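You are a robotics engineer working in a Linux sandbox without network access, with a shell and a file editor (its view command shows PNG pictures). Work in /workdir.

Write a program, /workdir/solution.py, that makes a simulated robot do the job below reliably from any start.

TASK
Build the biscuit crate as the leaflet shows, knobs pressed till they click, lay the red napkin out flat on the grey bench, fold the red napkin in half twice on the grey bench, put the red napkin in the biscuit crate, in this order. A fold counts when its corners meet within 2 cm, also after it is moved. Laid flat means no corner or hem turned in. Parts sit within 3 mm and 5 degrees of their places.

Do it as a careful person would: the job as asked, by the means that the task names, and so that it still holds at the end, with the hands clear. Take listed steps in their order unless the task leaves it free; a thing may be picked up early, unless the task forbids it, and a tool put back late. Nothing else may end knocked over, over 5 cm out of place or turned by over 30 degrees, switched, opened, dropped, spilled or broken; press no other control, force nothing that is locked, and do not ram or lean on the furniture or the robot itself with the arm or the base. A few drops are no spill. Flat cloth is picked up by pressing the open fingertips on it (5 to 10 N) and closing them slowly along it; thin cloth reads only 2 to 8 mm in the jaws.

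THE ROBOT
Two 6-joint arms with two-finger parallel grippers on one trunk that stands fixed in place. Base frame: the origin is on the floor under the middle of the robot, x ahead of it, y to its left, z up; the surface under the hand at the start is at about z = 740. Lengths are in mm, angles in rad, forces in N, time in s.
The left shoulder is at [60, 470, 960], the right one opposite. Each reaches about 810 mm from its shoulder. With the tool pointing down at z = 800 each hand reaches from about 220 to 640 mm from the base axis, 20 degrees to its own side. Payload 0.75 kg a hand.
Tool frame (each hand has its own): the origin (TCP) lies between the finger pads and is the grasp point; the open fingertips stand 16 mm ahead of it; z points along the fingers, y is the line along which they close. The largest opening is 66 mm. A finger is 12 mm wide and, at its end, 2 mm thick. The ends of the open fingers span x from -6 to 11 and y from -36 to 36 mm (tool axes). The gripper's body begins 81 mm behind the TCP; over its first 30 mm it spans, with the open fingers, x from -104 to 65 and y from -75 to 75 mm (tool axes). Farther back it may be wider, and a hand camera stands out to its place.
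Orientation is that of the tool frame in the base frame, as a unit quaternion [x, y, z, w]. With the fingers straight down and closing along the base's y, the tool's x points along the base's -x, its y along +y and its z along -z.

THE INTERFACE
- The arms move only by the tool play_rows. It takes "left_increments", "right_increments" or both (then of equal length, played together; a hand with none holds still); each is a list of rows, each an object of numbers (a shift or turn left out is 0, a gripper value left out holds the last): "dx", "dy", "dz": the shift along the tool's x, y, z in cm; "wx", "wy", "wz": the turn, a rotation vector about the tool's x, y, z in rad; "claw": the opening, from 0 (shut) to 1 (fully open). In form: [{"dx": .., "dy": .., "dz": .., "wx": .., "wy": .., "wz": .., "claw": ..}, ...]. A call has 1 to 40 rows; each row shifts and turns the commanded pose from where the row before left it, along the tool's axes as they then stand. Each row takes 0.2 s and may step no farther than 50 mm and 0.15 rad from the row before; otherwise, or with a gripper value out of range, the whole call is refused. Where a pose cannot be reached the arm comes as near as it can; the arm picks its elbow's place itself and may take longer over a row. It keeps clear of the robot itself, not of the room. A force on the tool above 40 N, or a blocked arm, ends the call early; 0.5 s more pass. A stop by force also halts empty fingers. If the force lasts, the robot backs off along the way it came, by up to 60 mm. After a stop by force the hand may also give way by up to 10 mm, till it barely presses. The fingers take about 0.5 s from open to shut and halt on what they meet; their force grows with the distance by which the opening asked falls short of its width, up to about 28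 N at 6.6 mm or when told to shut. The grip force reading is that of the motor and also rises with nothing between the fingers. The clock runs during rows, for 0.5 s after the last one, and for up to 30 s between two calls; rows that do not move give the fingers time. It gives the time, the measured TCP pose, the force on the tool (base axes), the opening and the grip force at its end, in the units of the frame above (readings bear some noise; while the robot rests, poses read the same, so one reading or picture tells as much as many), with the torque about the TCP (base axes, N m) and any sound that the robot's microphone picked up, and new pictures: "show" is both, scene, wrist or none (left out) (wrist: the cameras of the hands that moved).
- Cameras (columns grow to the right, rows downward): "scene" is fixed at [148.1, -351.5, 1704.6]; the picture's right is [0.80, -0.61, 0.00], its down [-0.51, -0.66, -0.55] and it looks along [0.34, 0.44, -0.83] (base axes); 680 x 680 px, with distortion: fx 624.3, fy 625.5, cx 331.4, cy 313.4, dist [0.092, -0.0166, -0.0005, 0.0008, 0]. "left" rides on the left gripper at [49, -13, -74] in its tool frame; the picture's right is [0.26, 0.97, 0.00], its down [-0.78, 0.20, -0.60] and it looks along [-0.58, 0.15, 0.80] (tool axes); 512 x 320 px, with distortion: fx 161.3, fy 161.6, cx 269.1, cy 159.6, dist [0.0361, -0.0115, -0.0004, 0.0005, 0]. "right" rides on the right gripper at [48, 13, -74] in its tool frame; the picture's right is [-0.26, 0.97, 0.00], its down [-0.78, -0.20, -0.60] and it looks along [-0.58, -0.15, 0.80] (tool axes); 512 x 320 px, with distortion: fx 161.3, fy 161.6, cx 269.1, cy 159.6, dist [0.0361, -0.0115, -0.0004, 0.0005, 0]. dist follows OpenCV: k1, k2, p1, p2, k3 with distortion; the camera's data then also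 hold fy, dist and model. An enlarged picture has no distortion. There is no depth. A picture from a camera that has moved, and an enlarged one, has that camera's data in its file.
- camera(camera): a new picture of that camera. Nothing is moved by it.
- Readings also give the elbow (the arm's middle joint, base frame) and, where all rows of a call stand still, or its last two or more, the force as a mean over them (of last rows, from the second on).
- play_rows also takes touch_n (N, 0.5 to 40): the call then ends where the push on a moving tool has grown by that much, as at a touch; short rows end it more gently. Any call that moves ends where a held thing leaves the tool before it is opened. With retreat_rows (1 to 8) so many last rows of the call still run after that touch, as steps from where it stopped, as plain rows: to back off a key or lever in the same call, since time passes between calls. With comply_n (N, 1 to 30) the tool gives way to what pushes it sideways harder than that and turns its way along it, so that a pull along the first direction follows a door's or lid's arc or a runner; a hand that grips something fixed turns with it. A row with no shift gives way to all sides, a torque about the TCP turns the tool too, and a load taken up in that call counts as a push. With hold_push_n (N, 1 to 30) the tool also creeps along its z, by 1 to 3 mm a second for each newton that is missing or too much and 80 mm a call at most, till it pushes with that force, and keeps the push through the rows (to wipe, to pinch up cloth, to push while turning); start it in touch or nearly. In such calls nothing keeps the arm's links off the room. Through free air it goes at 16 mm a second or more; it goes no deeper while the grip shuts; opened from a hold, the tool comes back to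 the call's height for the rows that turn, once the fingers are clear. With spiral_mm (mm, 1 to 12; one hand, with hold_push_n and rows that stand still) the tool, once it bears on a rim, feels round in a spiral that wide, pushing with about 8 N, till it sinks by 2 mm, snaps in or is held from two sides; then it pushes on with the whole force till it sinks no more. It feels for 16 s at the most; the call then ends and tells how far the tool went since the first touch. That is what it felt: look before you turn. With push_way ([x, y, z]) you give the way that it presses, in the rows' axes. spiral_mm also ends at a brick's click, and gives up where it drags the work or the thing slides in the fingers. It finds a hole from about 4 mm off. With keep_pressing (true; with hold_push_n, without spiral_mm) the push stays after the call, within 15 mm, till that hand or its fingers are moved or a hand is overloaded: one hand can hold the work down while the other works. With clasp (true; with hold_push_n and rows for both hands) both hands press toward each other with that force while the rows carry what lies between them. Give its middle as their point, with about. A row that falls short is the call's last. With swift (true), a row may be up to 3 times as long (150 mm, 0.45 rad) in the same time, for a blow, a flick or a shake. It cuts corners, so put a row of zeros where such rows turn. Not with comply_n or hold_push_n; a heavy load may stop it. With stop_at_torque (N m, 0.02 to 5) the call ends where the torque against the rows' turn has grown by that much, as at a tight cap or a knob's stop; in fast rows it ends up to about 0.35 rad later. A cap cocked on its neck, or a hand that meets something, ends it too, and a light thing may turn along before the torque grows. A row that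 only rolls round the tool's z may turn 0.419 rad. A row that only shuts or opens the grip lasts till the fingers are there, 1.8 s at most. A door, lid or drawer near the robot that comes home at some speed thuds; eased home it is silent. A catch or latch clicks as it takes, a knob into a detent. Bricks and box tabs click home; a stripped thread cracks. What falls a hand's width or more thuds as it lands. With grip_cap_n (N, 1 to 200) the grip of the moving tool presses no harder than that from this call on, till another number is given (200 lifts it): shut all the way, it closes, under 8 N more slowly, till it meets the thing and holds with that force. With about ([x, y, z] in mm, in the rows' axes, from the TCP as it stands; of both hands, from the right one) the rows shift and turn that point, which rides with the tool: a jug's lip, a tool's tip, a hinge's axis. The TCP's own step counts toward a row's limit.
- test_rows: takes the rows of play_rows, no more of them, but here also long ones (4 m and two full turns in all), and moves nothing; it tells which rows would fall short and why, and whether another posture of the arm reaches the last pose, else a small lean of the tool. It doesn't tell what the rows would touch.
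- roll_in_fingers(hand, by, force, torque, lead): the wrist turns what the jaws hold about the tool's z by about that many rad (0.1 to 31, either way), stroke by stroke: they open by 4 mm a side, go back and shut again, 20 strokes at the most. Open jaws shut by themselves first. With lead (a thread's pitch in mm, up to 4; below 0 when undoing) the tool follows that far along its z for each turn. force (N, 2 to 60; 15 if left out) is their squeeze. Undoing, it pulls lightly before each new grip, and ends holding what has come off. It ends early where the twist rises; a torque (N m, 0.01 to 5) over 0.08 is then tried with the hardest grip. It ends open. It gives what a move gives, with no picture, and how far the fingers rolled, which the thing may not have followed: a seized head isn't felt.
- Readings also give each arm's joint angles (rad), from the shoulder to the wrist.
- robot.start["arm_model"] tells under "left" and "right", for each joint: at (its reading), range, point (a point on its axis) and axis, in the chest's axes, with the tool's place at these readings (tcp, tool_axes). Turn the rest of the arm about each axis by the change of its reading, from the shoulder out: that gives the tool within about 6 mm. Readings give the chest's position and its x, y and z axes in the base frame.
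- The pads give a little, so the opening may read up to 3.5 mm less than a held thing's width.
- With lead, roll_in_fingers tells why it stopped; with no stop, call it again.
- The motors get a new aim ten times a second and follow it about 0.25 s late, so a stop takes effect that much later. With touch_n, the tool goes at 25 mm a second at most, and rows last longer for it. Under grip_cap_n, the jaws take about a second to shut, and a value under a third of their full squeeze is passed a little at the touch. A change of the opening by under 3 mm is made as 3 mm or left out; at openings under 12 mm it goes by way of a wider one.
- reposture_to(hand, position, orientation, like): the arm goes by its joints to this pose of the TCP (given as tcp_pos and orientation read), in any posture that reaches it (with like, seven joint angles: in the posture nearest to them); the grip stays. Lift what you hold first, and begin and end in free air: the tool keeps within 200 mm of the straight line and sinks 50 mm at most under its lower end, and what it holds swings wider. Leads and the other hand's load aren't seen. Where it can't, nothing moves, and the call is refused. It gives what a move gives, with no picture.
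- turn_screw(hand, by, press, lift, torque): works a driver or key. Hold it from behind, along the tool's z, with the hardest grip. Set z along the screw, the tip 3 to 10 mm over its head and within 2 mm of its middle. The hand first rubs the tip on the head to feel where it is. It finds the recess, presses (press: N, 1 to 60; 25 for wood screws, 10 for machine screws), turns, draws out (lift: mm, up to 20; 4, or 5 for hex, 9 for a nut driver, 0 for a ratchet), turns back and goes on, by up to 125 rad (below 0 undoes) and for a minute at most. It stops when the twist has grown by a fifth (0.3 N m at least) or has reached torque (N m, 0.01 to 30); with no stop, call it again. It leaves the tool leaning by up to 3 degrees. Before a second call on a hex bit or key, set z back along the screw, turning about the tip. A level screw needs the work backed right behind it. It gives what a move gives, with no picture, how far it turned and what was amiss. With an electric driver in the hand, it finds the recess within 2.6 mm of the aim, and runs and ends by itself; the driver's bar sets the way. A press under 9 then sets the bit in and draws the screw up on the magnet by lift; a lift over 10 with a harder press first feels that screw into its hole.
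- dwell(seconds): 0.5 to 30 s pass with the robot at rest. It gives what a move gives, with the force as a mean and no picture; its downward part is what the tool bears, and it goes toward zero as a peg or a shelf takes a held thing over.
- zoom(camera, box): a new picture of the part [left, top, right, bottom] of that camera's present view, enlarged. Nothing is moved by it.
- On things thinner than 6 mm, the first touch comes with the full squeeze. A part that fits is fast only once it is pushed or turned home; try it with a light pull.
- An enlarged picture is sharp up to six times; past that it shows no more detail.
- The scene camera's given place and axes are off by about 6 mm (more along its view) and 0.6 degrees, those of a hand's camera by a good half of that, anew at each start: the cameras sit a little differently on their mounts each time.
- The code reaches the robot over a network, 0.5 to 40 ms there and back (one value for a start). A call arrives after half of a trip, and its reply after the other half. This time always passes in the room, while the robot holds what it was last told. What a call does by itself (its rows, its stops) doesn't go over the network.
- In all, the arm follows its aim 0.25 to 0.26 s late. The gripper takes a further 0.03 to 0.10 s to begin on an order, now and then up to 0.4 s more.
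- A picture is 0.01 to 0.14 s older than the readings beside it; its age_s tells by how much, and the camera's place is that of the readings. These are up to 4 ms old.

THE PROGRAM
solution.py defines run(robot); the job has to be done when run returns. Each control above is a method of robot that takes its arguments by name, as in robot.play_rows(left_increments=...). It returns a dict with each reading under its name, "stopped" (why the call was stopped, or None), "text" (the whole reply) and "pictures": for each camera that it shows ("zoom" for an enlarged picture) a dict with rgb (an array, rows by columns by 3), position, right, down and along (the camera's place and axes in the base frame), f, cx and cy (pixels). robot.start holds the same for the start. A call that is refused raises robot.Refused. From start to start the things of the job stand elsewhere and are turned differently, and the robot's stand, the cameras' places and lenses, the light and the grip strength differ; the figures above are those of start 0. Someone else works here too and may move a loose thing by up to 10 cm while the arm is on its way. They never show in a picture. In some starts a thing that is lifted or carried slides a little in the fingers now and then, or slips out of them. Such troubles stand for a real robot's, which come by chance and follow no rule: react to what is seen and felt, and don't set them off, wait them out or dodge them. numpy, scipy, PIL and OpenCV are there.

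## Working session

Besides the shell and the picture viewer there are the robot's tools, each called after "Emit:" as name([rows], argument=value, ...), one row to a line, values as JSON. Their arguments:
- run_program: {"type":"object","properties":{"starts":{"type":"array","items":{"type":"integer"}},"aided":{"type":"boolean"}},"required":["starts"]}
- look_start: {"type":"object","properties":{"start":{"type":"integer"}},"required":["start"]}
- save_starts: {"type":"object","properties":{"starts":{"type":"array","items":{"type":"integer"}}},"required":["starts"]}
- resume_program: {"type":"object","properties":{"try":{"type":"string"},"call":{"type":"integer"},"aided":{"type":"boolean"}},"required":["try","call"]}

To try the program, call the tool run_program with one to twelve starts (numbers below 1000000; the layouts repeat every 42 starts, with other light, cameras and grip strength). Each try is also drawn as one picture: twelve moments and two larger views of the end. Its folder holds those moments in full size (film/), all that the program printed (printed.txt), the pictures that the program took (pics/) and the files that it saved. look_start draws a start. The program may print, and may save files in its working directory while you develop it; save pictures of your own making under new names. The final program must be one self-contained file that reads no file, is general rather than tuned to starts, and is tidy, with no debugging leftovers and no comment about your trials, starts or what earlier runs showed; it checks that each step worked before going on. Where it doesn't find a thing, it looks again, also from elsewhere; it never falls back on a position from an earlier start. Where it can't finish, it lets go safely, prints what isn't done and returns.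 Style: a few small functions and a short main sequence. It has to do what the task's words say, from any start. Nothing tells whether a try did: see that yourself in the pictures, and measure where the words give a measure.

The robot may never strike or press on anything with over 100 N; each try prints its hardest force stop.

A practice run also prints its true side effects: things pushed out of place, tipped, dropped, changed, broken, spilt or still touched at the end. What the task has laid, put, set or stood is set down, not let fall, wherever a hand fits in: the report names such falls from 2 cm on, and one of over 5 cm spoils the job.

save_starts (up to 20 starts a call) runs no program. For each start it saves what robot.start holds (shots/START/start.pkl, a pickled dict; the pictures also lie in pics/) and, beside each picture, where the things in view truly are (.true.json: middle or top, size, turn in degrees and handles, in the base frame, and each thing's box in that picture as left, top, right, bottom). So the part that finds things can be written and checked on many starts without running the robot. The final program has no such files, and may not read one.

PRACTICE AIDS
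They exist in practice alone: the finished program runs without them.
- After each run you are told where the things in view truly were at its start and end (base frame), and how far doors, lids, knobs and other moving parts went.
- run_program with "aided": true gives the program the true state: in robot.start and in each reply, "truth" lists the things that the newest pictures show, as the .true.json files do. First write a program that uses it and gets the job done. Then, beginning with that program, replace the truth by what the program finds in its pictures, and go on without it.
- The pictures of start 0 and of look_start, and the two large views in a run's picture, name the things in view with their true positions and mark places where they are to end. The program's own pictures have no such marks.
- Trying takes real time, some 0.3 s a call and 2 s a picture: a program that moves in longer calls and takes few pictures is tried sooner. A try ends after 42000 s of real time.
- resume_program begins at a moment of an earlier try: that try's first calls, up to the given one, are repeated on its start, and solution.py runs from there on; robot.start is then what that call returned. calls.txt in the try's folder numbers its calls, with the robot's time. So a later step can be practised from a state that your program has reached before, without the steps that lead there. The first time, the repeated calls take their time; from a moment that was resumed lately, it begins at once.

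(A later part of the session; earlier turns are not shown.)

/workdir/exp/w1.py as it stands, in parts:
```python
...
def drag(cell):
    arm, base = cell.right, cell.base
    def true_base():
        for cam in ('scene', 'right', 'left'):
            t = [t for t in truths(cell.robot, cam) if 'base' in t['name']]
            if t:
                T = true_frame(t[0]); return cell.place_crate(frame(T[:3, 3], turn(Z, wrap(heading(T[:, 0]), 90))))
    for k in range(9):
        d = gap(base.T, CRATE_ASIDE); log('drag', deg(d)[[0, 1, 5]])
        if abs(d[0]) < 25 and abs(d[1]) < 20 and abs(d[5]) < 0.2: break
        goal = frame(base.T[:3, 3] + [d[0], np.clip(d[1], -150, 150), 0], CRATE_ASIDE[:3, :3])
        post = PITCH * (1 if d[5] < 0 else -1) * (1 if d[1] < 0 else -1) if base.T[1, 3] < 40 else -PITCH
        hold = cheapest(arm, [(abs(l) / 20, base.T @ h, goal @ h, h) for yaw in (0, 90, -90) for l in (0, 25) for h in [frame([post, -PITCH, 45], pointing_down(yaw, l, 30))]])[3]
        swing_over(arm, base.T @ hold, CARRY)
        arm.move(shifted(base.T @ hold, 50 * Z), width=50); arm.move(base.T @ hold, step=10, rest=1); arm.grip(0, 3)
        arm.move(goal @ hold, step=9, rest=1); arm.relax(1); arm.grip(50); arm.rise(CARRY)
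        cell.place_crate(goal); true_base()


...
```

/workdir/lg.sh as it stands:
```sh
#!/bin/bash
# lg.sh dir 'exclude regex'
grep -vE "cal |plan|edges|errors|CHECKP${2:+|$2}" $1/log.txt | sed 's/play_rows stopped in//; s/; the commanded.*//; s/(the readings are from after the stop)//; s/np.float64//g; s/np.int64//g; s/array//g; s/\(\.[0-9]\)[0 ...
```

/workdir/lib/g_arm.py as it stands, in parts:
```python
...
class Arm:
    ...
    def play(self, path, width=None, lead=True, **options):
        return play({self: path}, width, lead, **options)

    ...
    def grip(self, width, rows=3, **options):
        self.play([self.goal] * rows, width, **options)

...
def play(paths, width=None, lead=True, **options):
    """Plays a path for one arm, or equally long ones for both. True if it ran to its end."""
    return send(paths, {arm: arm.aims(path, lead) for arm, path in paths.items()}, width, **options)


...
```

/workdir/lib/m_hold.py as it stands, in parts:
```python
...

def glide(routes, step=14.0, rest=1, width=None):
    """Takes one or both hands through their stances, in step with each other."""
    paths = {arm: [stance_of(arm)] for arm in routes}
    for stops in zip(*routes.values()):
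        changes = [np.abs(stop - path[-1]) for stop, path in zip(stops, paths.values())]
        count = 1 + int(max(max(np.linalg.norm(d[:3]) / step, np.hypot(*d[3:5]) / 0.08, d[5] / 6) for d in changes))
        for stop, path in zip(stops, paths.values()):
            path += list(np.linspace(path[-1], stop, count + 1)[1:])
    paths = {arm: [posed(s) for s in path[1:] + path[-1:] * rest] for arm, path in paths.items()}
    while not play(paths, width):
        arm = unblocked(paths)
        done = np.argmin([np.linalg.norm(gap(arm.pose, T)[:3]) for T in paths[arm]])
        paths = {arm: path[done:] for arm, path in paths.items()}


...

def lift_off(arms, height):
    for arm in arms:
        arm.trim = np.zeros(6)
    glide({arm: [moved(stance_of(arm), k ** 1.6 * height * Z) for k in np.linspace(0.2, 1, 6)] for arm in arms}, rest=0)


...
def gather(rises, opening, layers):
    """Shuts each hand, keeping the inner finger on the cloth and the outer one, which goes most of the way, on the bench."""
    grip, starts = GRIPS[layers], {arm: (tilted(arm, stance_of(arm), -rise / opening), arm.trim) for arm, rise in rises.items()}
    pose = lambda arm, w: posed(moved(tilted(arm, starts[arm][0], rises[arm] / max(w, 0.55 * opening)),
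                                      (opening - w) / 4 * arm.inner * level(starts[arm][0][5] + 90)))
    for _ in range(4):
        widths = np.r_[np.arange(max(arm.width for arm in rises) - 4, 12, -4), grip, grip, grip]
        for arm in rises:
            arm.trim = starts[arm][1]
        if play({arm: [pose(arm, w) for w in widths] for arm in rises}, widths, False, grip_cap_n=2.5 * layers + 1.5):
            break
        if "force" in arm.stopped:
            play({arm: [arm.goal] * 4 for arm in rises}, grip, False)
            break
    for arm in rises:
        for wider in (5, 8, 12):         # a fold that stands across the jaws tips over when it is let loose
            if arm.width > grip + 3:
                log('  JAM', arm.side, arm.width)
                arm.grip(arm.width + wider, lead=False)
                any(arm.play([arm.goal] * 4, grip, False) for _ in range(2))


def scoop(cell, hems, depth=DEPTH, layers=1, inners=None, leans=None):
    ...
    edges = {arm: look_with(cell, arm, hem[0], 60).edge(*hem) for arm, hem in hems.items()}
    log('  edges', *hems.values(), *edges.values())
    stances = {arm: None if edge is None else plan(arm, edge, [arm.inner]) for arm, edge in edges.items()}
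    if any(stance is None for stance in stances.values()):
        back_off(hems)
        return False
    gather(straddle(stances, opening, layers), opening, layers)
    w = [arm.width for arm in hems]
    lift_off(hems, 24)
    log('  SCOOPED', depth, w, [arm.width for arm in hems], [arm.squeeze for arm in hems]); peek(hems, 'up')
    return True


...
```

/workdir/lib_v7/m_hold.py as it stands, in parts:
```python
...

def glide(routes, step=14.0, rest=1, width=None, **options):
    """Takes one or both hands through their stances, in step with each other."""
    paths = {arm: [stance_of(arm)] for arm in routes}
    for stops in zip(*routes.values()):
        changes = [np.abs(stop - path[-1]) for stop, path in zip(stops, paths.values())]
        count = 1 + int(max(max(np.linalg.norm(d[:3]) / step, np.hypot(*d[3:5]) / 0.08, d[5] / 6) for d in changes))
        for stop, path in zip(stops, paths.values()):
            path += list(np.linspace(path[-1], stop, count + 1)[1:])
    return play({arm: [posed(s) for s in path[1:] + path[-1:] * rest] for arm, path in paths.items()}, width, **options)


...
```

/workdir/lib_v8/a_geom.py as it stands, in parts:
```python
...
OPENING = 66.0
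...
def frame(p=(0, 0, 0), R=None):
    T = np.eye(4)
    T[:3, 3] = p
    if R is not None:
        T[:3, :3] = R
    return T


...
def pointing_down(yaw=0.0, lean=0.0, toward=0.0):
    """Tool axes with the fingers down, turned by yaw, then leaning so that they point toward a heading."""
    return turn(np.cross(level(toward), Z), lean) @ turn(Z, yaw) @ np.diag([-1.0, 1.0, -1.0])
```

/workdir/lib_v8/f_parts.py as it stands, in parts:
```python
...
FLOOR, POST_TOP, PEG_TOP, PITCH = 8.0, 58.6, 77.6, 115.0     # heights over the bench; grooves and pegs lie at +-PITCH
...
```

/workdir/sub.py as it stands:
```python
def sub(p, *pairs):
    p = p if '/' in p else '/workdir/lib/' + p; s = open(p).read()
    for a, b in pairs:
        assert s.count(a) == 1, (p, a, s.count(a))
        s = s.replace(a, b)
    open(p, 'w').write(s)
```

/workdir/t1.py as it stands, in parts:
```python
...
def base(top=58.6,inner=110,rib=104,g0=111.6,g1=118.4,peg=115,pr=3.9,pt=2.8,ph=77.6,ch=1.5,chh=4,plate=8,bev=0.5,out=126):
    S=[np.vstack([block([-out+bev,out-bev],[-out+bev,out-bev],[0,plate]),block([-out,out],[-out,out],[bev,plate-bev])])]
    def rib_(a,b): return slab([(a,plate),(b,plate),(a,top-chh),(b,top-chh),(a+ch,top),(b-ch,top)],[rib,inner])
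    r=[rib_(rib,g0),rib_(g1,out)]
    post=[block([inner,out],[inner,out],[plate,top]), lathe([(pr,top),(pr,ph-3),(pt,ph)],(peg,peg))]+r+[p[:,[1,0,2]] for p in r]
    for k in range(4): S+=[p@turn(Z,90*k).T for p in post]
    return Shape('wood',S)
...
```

```bash
cd /workdir; ./lg.sh runs/086_start12 'JAM|straddle' | tail -22 | cut -c1-140; python3 - <<'E'
from sub import sub
sub('lib/m_hold.py',
("grip_cap_n=2.5 * layers + 1.5):","grip_cap_n=200):"),
("def glide(routes, step=14.0, rest=1, width=None):","def glide(routes, step=14.0, rest=1, width=None, **options):"),
("    while not play(paths, width):","    while not play(paths, width, **options):"),
("def lift_off(arms, height):","def lift_off(arms, height, **options):"),
("for arm in arms}, rest=0)","for arm in arms}, rest=0, **options)"),
("    lift_off(hems, 24)","    lift_off(hems, 24, grip_cap_n=2 + 3 * layers)"),
("arm.grip(arm.width + wider, lead=False)","arm.grip(min(arm.width + wider, OPENING), lead=False)"))
sub('exp/w1.py',("for yaw in (0, 90, -90) for l in (0, 25) for h in [frame([post, -PITCH, 45], pointing_down(yaw, l, 30))]","for yaw in (0, 90, -90, 180) for l, to in ((0, 0), (25, 30), (25, -90)) for h in [frame([post, -PITCH if post < 0 or base.T[1, 3] > -150 else PITCH, 45], pointing_down(yaw, l, to))]"),
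("abs(d[1]) < 20","abs(d[1]) < 35"))
E
./mk.sh exp/w1.py
```

```text
 446 #273    STOP  row 9 (right hand): the held thing left the tool
 449 #277 drag [  -4. -190.   -6.]
 458 #282    STOP  row 6 (right hand): the held thing left the tool
 462 #286 ==== step 0
 467 #291    NAP round [[630, -403, 741], [652, -184, 741], [633, -335, 766], [604, -483, 770]] 0.33 792.00
 467 #291    squares 20 area 0.36
 467 #291    tips [ 67.5  72.1  31.2 109.5] off 375.00
 467 #291 CORNERS []
 467 #291 take hem inf None 0
 467 #291 take best 3.92 right (([ 643. , -479.1,  741. ]), -264.1)
 515 #308   SCOOPED 30.00 [29.7] [9.4] [0.1]
 528 #311    NAP hung [[252, 197, 937], [372, 125, 758], [303, 111, 884], [297, 118, 1180]] 0.14 1182.00
 537 #314    NAP kite [[445, -50, 743], [368, 76, 744], [402, -62, 741], [551, -229, 866]] 0.39 866.00
 540 #317 KITE 355.46 [382.   93.5 741. ] flanks [] hems 4
 540 #317 take best inf None None
 540 #317 take best 3.84 left (([454. ,  93.5, 741. ]), -90.0)
 584 #332   SCOOPED 30.00 [2.0] [2.0] [0.0]
 598 #336    NAP tri [[338, -97, 756], [405, -13, 744], [297, -86, 743], [568, -168, 776]] 0.29 784.00
 603 #341 apex [295. -88. 741.] []
 603 #341 take best 4.65 left (([296.2, -88.1, 741. ]), 0.0)
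 614 #347    STOP  row 6 (left hand): the force on the tool passed its limit at 46 N 
 614 #347 FAILED a hand has met something
```

```bash
cd /workdir && ls && wc -l lib/*.py exp/w1.py && cat mk.sh lg.sh lastn.sh
```

```text
exp
exp0.py
fake.py
last.sh
lastn.sh
lg.sh
lib
lib_v1
lib_v2
lib_v3
lib_v4
lib_v5
lib_v6
lib_v7
lib_v8
load.py
mk.sh
montage.py
pics
runs
shots
show.py
solution.py
start0
sub.py
t1.py
t10.py
t11.py
t12.py
t13.py
t14.py
t15.py
t16.py
t17.py
t18.py
t19.py
t2.py
t20.py
t21.py
t22.py
t23.py
t24.py
t25.py
t3.py
t4.py
t5.py
t6.py
t7.py
t8.py
t9.py
tmp
    80 lib/a_geom.py
    38 lib/base0.py
    83 lib/c_eye.py
    65 lib/d_shape.py
   104 lib/dev.py
   178 lib/e_fit.py
    35 lib/f_parts.py
   237 lib/g_arm.py
    96 lib/h_cell.py
    30 lib/i_find.py
   209 lib/j_crate.py
   298 lib/k_knobs.py
   184 lib/l_napkin.py
   227 lib/m_hold.py
   212 lib/n_flat.py
   108 lib/o_fold.py
    38 exp/w1.py
  2222 total
#!/bin/bash
# usage: mk.sh exp-file
cd /workdir; cat lib/[a-z]_*.py lib/dev.py "$@" > solution.py; python3 -c "import ast;ast.parse(open('solution.py').read())"
#!/bin/bash
# lg.sh dir 'exclude regex'
grep -vE "cal |plan|edges|errors|CHECKP${2:+|$2}" $1/log.txt | sed 's/play_rows stopped in//; s/; the commanded.*//; s/(the readings are from after the stop)//; s/np.float64//g; s/np.int64//g; s/array//g; s/\(\.[0-9]\)[0-9]\{4,\}/\1/g' | cut -c1-160
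#!/bin/bash
# lastn.sh N height 'grep pattern' 'picture pattern'
cd /workdir; ds=$(ls -d runs/*|tail -$1); fs=""
for d in $ds; do echo "== $d"; grep -E "$3" $d/log.txt | cut -c1-200; fs="$fs $(ls $d/[pv]0*.jpg | sort -t/ -k3.2 | grep -E "$4")"; done; python3 show.py $2 $fs
```

```bash
cd /workdir && cat lib/a_geom.py lib/c_eye.py lib/g_arm.py
```

```text
import itertools

import cv2
import numpy as np
from scipy import ndimage
from scipy.linalg import block_diag
from scipy.optimize import least_squares
from scipy.spatial import ConvexHull
from scipy.spatial.transform import Rotation

BENCH = 740.0          # height of the bench top
TIP = 16.0             # the fingertips stand this far ahead of the TCP
OPENING = 66.0
X, Y, Z = np.eye(3)


class Failed(Exception):
    """A step did not work."""


# ---------------------------------------------------------------- geometry

def unit(v):
    v = np.asarray(v, float)
    return v / (np.linalg.norm(v, axis=-1, keepdims=True) + 1e-12)


def rotation(vector):
    return cv2.Rodrigues(np.asarray(vector, float))[0]


def turn(axis, degrees):
    return rotation(unit(axis) * np.radians(degrees))


def frame(p=(0, 0, 0), R=None):
    T = np.eye(4)
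    T[:3, 3] = p
    if R is not None:
        T[:3, :3] = R
    return T


def inv(T):
    return frame(-T[:3, :3].T @ T[:3, 3], T[:3, :3].T)


def apply(T, points):
    return np.asarray(points, float) @ T[:3, :3].T + T[:3, 3]


def shifted(T, by):
    return frame(T[:3, 3] + by, T[:3, :3])


def nudged(T, step):
    """T shifted by step[:3] and turned about its own origin by step[3:], both in base axes."""
    return frame(T[:3, 3] + step[:3], rotation(step[3:]) @ T[:3, :3])


def gap(A, B):
    """The step with which nudged() takes A to B."""
    return np.r_[B[:3, 3] - A[:3, 3], Rotation.from_matrix(B[:3, :3] @ A[:3, :3].T).as_rotvec()]


def heading(v):
    return float(np.degrees(np.arctan2(v[1], v[0])))


def wrap(degrees, period=360.0):
    return (degrees + period / 2) % period - period / 2


def level(degrees):
    return turn(Z, degrees)[:, 0]


def pointing_down(yaw=0.0, lean=0.0, toward=0.0):
    """Tool axes with the fingers down, turned by yaw, then leaning so that they point toward a heading."""
    return turn(np.cross(level(toward), Z), lean) @ turn(Z, yaw) @ np.diag([-1.0, 1.0, -1.0])


# ---------------------------------------------------------------- cameras

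def ramp(values, low, high):
    return np.clip((values - low) / (high - low), 0, 1)


class Picture:
    """A picture and the pose of its camera (eye: x to the right, y down, z along the view)."""

    def __init__(self, data, white=(1.0, 1.0, 1.0)):
        self.rgb, self.white = np.asarray(data["rgb"]), white
        self.f, self.centre = float(data["f"]), np.array([data["cx"], data["cy"]], float)
        axes = np.column_stack([data["right"], data["down"], data["along"]])
        self.eye = frame(data["position"], Rotation.from_matrix(axes).as_matrix())
        self.size = np.array(self.rgb.shape[1::-1])
        self.smooth = cv2.GaussianBlur(self.rgb.astype(np.float32), (0, 0), 0.8)
        logs = np.log(self.smooth / np.float32(white) + 4)
        self.redness, self.warmth = logs[..., 0] - logs[..., 1], logs[..., 0] - logs[..., 2]
        self.known = {}

    def likeness(self, colour):
        """For each pixel, from 0 to 1, how much it looks like a part of this colour."""
        if colour not in self.known:
            red, warm, light = self.redness, self.warmth, self.smooth.max(2)
            self.known[colour] = {
                "red": lambda: ramp(red, 0.35, 0.6) * ramp(warm - red, 0.35, 0.2),
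                "pink": lambda: ramp(red, 0.06, 0.14) * ramp(warm - red, 0.3, 0.2),
                "green": lambda: ramp(-red, 0.12, 0.3),
                "wood": lambda: ramp(warm, 0.12, 0.28) * ramp(red, 0.45, 0.33) * ramp(red, -0.05, 0.0),
                "cream": lambda: ramp(warm, 0.04, 0.12) * ramp(warm, 0.5, 0.32) * ramp(red, 0.17, 0.09) * ramp(red, -0.1, -0.04),
                "brown": lambda: ramp(red, 0.17, 0.28) * ramp(red, 0.75, 0.6) * ramp(warm - red, 0.03, 0.1),
                "robot": lambda: ramp(light, 70, 45) * ramp(np.abs(warm) + np.abs(red), 0.3, 0.15),
            }[colour]().astype(np.float32)
        return self.known[colour]

    def project(self, points, eye):
        local = apply(inv(eye), points)
        return self.centre + self.f * local[..., :2] / np.maximum(local[..., 2:], 1.0)

    def rays(self, pixels, eye):
        flat = (np.asarray(pixels, float) - self.centre) / self.f
        return unit(np.concatenate([flat, np.ones_like(flat[..., :1])], -1)) @ eye[:3, :3].T

    def on_level(self, pixels, eye, height):
        """Where the rays through the pixels meet a level plane."""
        rays = self.rays(pixels, eye)
        return eye[:3, 3] + rays * ((height - eye[2, 3]) / np.minimum(rays[..., 2:], -1e-3))

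    def bench_colour(self):
        """The colour cast, taken from the grey bench."""
        grid = np.mgrid[:self.size[0]:4, :self.size[1]:4].reshape(2, -1).T
        spots, at = self.on_level(grid, self.eye, BENCH), (grid[:, 1], grid[:, 0])
        grey = (np.abs(self.redness[at]) < 0.15) & (np.abs(self.warmth[at] - 0.05) < 0.25) & (self.smooth[at].min(1) > 75)
        on_bench = grey & np.all(np.abs(spots[:, :2] - [620, 50]) < [330, 520], axis=1)
        colours = self.smooth[at][on_bench if on_bench.sum() > 100 else grey]
        return np.median(colours / colours[:, 1:2], axis=0)


class Camera:
    """One of the three cameras; it takes enlarged pictures, which have no distortion."""

    def __init__(self, robot, name):
        data = robot.start["pictures"][name]
        self.robot, self.name, self.dist = robot, name, data.get("dist", [0, 0])
        self.first = Picture(data)
        self.white = self.first.bench_colour()

    def shoot(self, box=None):
        box = (0, 0, *self.first.size) if box is None else box
        return Picture(self.robot.zoom(camera=self.name, box=[int(v) for v in box])["pictures"]["zoom"], self.white)

    def box_round(self, points, eye, margin=0.15):
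        """The box in the camera's view, of the view's own shape, that holds the points."""
        local, size = apply(inv(eye), points), self.first.size
        flat = local[:, :2] / np.maximum(local[:, 2:], 1.0)
        r2 = np.minimum((flat ** 2).sum(1, keepdims=True), 4)
        pixels = self.first.centre + self.first.f * flat * (1 + self.dist[0] * r2 + self.dist[1] * r2 ** 2)
        pixels = np.clip(pixels, 0, size)
        half = np.clip((np.ptp(pixels, axis=0) / size).max() * (1 + 2 * margin), 1 / 6.5, 1) * size / 2
        middle = np.clip((pixels.min(0) + pixels.max(0)) / 2, half, size - half)
        return np.r_[middle - half, middle + half].round()


# ---------------------------------------------------------------- arms

UPPER, FOREARM, HAND, ELBOW_OFFSET = 305.85, 300.0, 199.8, 0.196
FLANGE = np.array([[0.0, 0, 1], [0, 1, 0], [-1, 0, 0]])
LIMITS = np.array([[-2.9, 2.9], [-1.7, 1.19], [0.5, 2.9], [-2.9, 2.9], [-1.65, 2.05], [-2.9, 2.9]])
EASY = np.array([0, 0, 0, 0, 1.0, 0])
STIFFNESS = np.array([200, 200, 200, 60, 60, 60]) * 1e3      # N mm / rad
HAND_BOXES = (((-26, 26), (-79, 79), (-98, -70)), ((20, 69), (-35, 35), (-95, -64)),      # the hand's body in tool axes, with a margin
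              ((-122, -22), (-28, 28), (-140, -88)), ((-45, 45), (-45, 45), (-250, -98)))
HAND_CORNERS = np.vstack([block(*box) for box in HAND_BOXES])


def links(q):
    """Elbow, wrist and tool pose at the joint angles q, from the shoulder."""
    waist = rotation(q[0] * Z)
    fore = waist @ rotation((q[1] + q[2] - np.pi / 2) * Y) @ rotation(q[3] * X)
    R = fore @ rotation(q[4] * Y) @ rotation(q[5] * X) @ FLANGE
    elbow = UPPER * waist @ [np.sin(q[1] + ELBOW_OFFSET), 0, np.cos(q[1] + ELBOW_OFFSET)]
    wrist = elbow + FOREARM * fore[:, 0]
    return elbow, wrist, frame(wrist + HAND * R[:, 2], R)


def angles(T, near):
    """Joint angles for a tool pose (from the shoulder), the wrist's as near as can be to `near`."""
    w = T[:3, 3] - HAND * T[:3, 2]
    span = np.linalg.norm(w)
    bend = np.arccos(np.clip((span ** 2 - UPPER ** 2 - FOREARM ** 2) / (2 * UPPER * FOREARM), -1, 1))
    q = [np.arctan2(w[1], w[0]),
         np.arccos(w[2] / span) - np.arctan2(FOREARM * np.sin(bend), UPPER + FOREARM * np.cos(bend)) - ELBOW_OFFSET,
         bend + ELBOW_OFFSET]
    rest = (rotation(q[0] * Z) @ rotation((q[1] + q[2] - np.pi / 2) * Y)).T @ T[:3, :3] @ FLANGE.T
    a, b, c = np.arctan2(rest[1, 0], -rest[2, 0]), np.arccos(np.clip(rest[0, 0], -1, 1)), np.arctan2(rest[0, 1], rest[0, 2])
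    wrists = [near[3:] + wrap(np.array(v) - near[3:], 2 * np.pi) for v in ((a, b, c), (a + np.pi, -b, c + np.pi))]
    return np.r_[q, min(wrists, key=lambda v: np.abs(v - near[3:]) @ [1, 1, 0.3])]


def lags(q):
    """How far friction and weight hold each joint back while its reading rises, and while it falls."""
    lifting = 0.65 + 0.004 * np.hypot(*links(q)[1][:2])
    return np.radians([[-0.12, 0.25, 0.0, -0.15, -0.25, -0.15], [0.12, lifting, 0.7, 0.15, 0.25, 0.15]])


def line(start, *stops, step=25.0):
    """Poses along straight lines from the start through the stops."""
    path = [start]
    for T in stops:
        A, d = path[-1], gap(path[-1], T)
        n = int(np.ceil(max(np.linalg.norm(d[:3]) / step, np.linalg.norm(d[3:]) / min(0.1, step / 150), 0.5)))
        path += [nudged(A, d * (i + 1) / n) for i in range(n)]
    return path[1:]


class Arm:
    """One arm. pose is where the tool truly is, goal where it was last sent, aim what the motors were told for that."""

    def __init__(self, robot, side):
        self.robot, self.side, self.camera = robot, side, Camera(robot, side)
        self.signs = np.array([-1, 1, 1, -1, 1, -1]) if side == "left" else np.ones(6)
        self.shoulder = np.add(robot.start["chest position"], robot.start["arm_model"][side]["point"][1])
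        self.errors = np.zeros(15)       # of the joints' zeros, of the shoulder's place, and of the camera's mount
        self.sightings, self.clicks = [], 0
        self.read(robot.start)
        self.goal, self.q, self.aim, self.way = self.pose, self.joints, self.told(self.joints), np.ones(6)
        self.at, self.trim = self.joints, np.zeros(6)
        self.inner = 1                   # which finger, by the tool's y, is on the side of the cloth that the hand holds
        self.wall = 618.0                # the room's left wall lies beyond this
        self.mount = inv(self.aim) @ self.camera.first.eye

    def read(self, reply):
        get = lambda name: np.array(reply[f"{self.side}_{name}"], float)
        told = frame(get("tcp_pos") - self.shoulder, Rotation.from_quat(get("orientation")).as_matrix())
        self.joints = angles(told, np.delete(get("joint angles"), 2) * self.signs)
        self.width, self.force = float(get("width")), get("wrist_force")
        self.stopped = reply["stopped"]
        self.clicks += any(line.startswith("heard") and ("snap" in line or "click" in line) for line in reply["text"].splitlines())
        self.torque = get("torque"); self.squeeze = float(get("grasp_force"))

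    @property
    def pose(self):
        return self.forward(self.joints, self.errors)

    def told(self, q):
        return shifted(links(q)[2], self.shoulder)

    def forward(self, q, errors):
        return shifted(links(q + errors[:6])[2], self.shoulder + errors[6:9])

    def posture(self, T, near=EASY):
        """The joint readings at which the tool truly is at T; None where it is out of reach."""
        q = angles(shifted(T, -self.shoulder - self.errors[6:9]), near) - self.errors[:6]
        x, y, z = apply(T, HAND_CORNERS).T
        by_shelf, by_leaflet = (x > 490) & (y < -570), (y > -190) & (z < 1020) & (x > 655 + 0.45 * (z - BENCH))
        clear = y.max() < self.wall and not np.any(by_shelf | by_leaflet)
        return q if clear and np.all(q > LIMITS[:, 0]) and np.all(q < LIMITS[:, 1]) else None

    def postures(self, path, q):
        """The joint readings along a path that begins next to q; None where the arm cannot follow it."""
        found = [q]
        for T in path:
            found.append(self.posture(T, found[-1]))
            if found[-1] is None or np.abs(found[-1] - found[-2]).max() > 0.6:
                return None
        return found[1:]

    # the camera on the hand

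    def joints_of(self, picture):
        return angles(shifted(picture.eye @ inv(self.mount), -self.shoulder), self.joints)

    def eye(self, q, errors=None):
        errors = self.errors if errors is None else errors
        return self.forward(q, errors) @ nudged(self.mount, errors[9:])

    def learn(self, q, eye):
        """Takes in where the camera was found to be at these joint readings, and works out the arm's errors anew."""
        noise = eye.doubt + np.diag(np.repeat([0.3, 0.001], 3)) ** 2
        self.sightings.append((q, eye.T, np.linalg.cholesky(np.linalg.inv(noise)).T))
        usual = np.r_[np.radians([1, 0.7, 0.7, 3, 3, 3]), 5, 5, 3, 4, 4, 4, np.radians([0.35] * 3)]
        misses = lambda x: np.concatenate([x] + [w @ gap(self.eye(q, x * usual), T) for q, T, w in self.sightings])
        self.errors = least_squares(misses, self.errors / usual, loss="soft_l1", f_scale=3).x * usual

    # moving

    def aim_for(self, q, lead=True):
        """What to tell the motors for these readings."""
        if lead:
            moves = np.abs(q - self.at) > 0.0015
            self.way, self.at = np.where(moves, np.sign(q - self.at), self.way), np.where(moves, q, self.at)
        self.q = q
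        return self.told(q - np.where(self.way > 0, *lags(q)) + self.trim)

    def aims(self, path, lead):
        postures = self.postures(path, self.q)
        if postures is None:
            raise Failed(f"the {self.side} arm cannot reach {path[-1][:3, 3].round()}")
        return [self.aim] + [self.aim_for(q, lead) for q in postures]

    def took(self, reply, path, aims, exact):
        """Notes a reply. After a stop, or a push that the robot made by itself, the aim is about where the tool is."""
        self.read(reply)
        self.goal, self.aim = path[-1], aims[-1]
        if self.stopped or not exact:
            self.goal, self.q, self.aim, self.trim = self.pose, self.joints, self.told(self.joints - lags(self.joints).mean(0)), np.zeros(6)
        self.at = np.where(np.abs(self.joints - self.at) > 0.009, self.joints, self.at)

    def play(self, path, width=None, lead=True, **options):
        return play({self: path}, width, lead, **options)

    def move(self, *stops, step=25.0, rest=0, **options):
        path = line(self.goal, *stops, step=step)
        return self.play(path + path[-1:] * rest, **options)

    def grip(self, width, rows=3, **options):
        self.play([self.goal] * rows, width, **options)

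    def settle(self):
        """Reads the arm anew, and from now on allows for what its joints have fallen short by."""
        self.read(self.robot.dwell(seconds=0.5))
        self.trim += 0.5 * np.clip(self.q - self.joints, -0.008, 0.008)

    def relax(self, rows=2):
        """Stops pushing on whatever the tool touches."""
        self.play(line(self.goal, self.pose, step=6) + [self.pose] * rows, lead=False)

    def leaning(self, force):
        """The aim at which the tool, which rests on something, pushes on it with this force."""
        slopes = np.array([gap(links(self.q)[2], links(self.q + 1e-4 * d)[2])[:3] / 1e-4 for d in np.eye(6)])
        self.trim = slopes @ force / STIFFNESS
        return self.aim_for(self.q, False)

    def lean_on(self, force):
        aims = [self.aim] + line(self.aim, self.leaning(force), step=2.5)
        return send({self: [self.goal]}, {self: aims + aims[-1:]})

    def rise(self, height, **options):
        self.move(shifted(self.goal, max(height - self.goal[2, 3], 0) * Z), **options)

    def off_wall(self, T, q):
        """A pose next to T with room for the hand to turn, and its posture; None if T has that room."""
        short = max(T[1, 3], (T[:3, 3] - HAND * T[:3, 2])[1]) + 135 - self.wall
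        postures = self.postures(line(T, shifted(T, -short * Y)), q) if short > 0 else None
        return postures and (shifted(T, -short * Y), postures[-1])

    def swing(self, T, q=None):
        """Goes to T by the joints, through free air."""
        q = self.posture(T) if q is None else q
        if q is None:
            raise Failed(f"the {self.side} arm cannot reach {T[:3, 3].round()}")
        leaving, coming = self.off_wall(self.goal, self.q), self.off_wall(T, q)
        if leaving:
            self.move(leaving[0])
        self.reposture(*(coming or (T, q)))
        if coming:
            self.move(T)

    def reposture(self, T, q, splits=2):
        """One move by the joints, or several where the robot finds no way at once."""
        self.trim = np.zeros(6)
        aim = self.aim_for(q)
        try:
            self.took(self.robot.reposture_to(
                hand=self.side, position=aim[:3, 3].tolist(), orientation=Rotation.from_matrix(aim[:3, :3]).as_quat().tolist(),
                like=np.insert(q * self.signs, 2, 0).tolist()), [T], [aim], True)
        except self.robot.Refused:
            log('   REFUSED swing', self.side, self.joints, q)
            if not splits:
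                raise Failed(f"the {self.side} arm finds no way to {T[:3, 3].round()}")
            self.at, middle = self.joints, (self.joints + q) / 2 - [0, 0.12, 0, 0, 0, 0]
            self.reposture(self.forward(middle, self.errors), middle, splits - 1)
            self.reposture(T, q, splits - 1)


def play(paths, width=None, lead=True, **options):
    """Plays a path for one arm, or equally long ones for both. True if it ran to its end."""
    return send(paths, {arm: arm.aims(path, lead) for arm, path in paths.items()}, width, **options)


def send(paths, aims, width=None, **options):
    count = len(next(iter(aims.values()))) - 1
    rows = {arm: [] for arm in paths}
    for i, opening in enumerate(np.broadcast_to(width, count)):
        steps = {arm: gap(poses[i], poses[i + 1]) for arm, poses in aims.items()}
        parts = int(max(max(np.linalg.norm(d[:3]) / 48, np.linalg.norm(d[3:]) / 0.145) for d in steps.values())) + 1
        for (arm, d), k in itertools.product(steps.items(), range(parts)):
            axes = nudged(aims[arm][i], d * k / parts)[:3, :3]
            row = dict(zip(("dx", "dy", "dz", "wx", "wy", "wz"), (np.r_[d[:3] @ axes / 10, d[3:] @ axes] / parts).tolist()))
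            rows[arm].append(row if opening is None else dict(row, claw=float(opening) / OPENING))
    first = next(iter(paths))
    for i in range(0, len(rows[first]), 40):
        reply = first.robot.play_rows(**{arm.side + "_increments": rows[arm][i:i + 40] for arm in paths}, **options)
        if reply["stopped"]:
            break
    for arm, path in paths.items():
        arm.took(reply, path, aims[arm], "hold_push_n" not in options)
    return not reply["stopped"]
```

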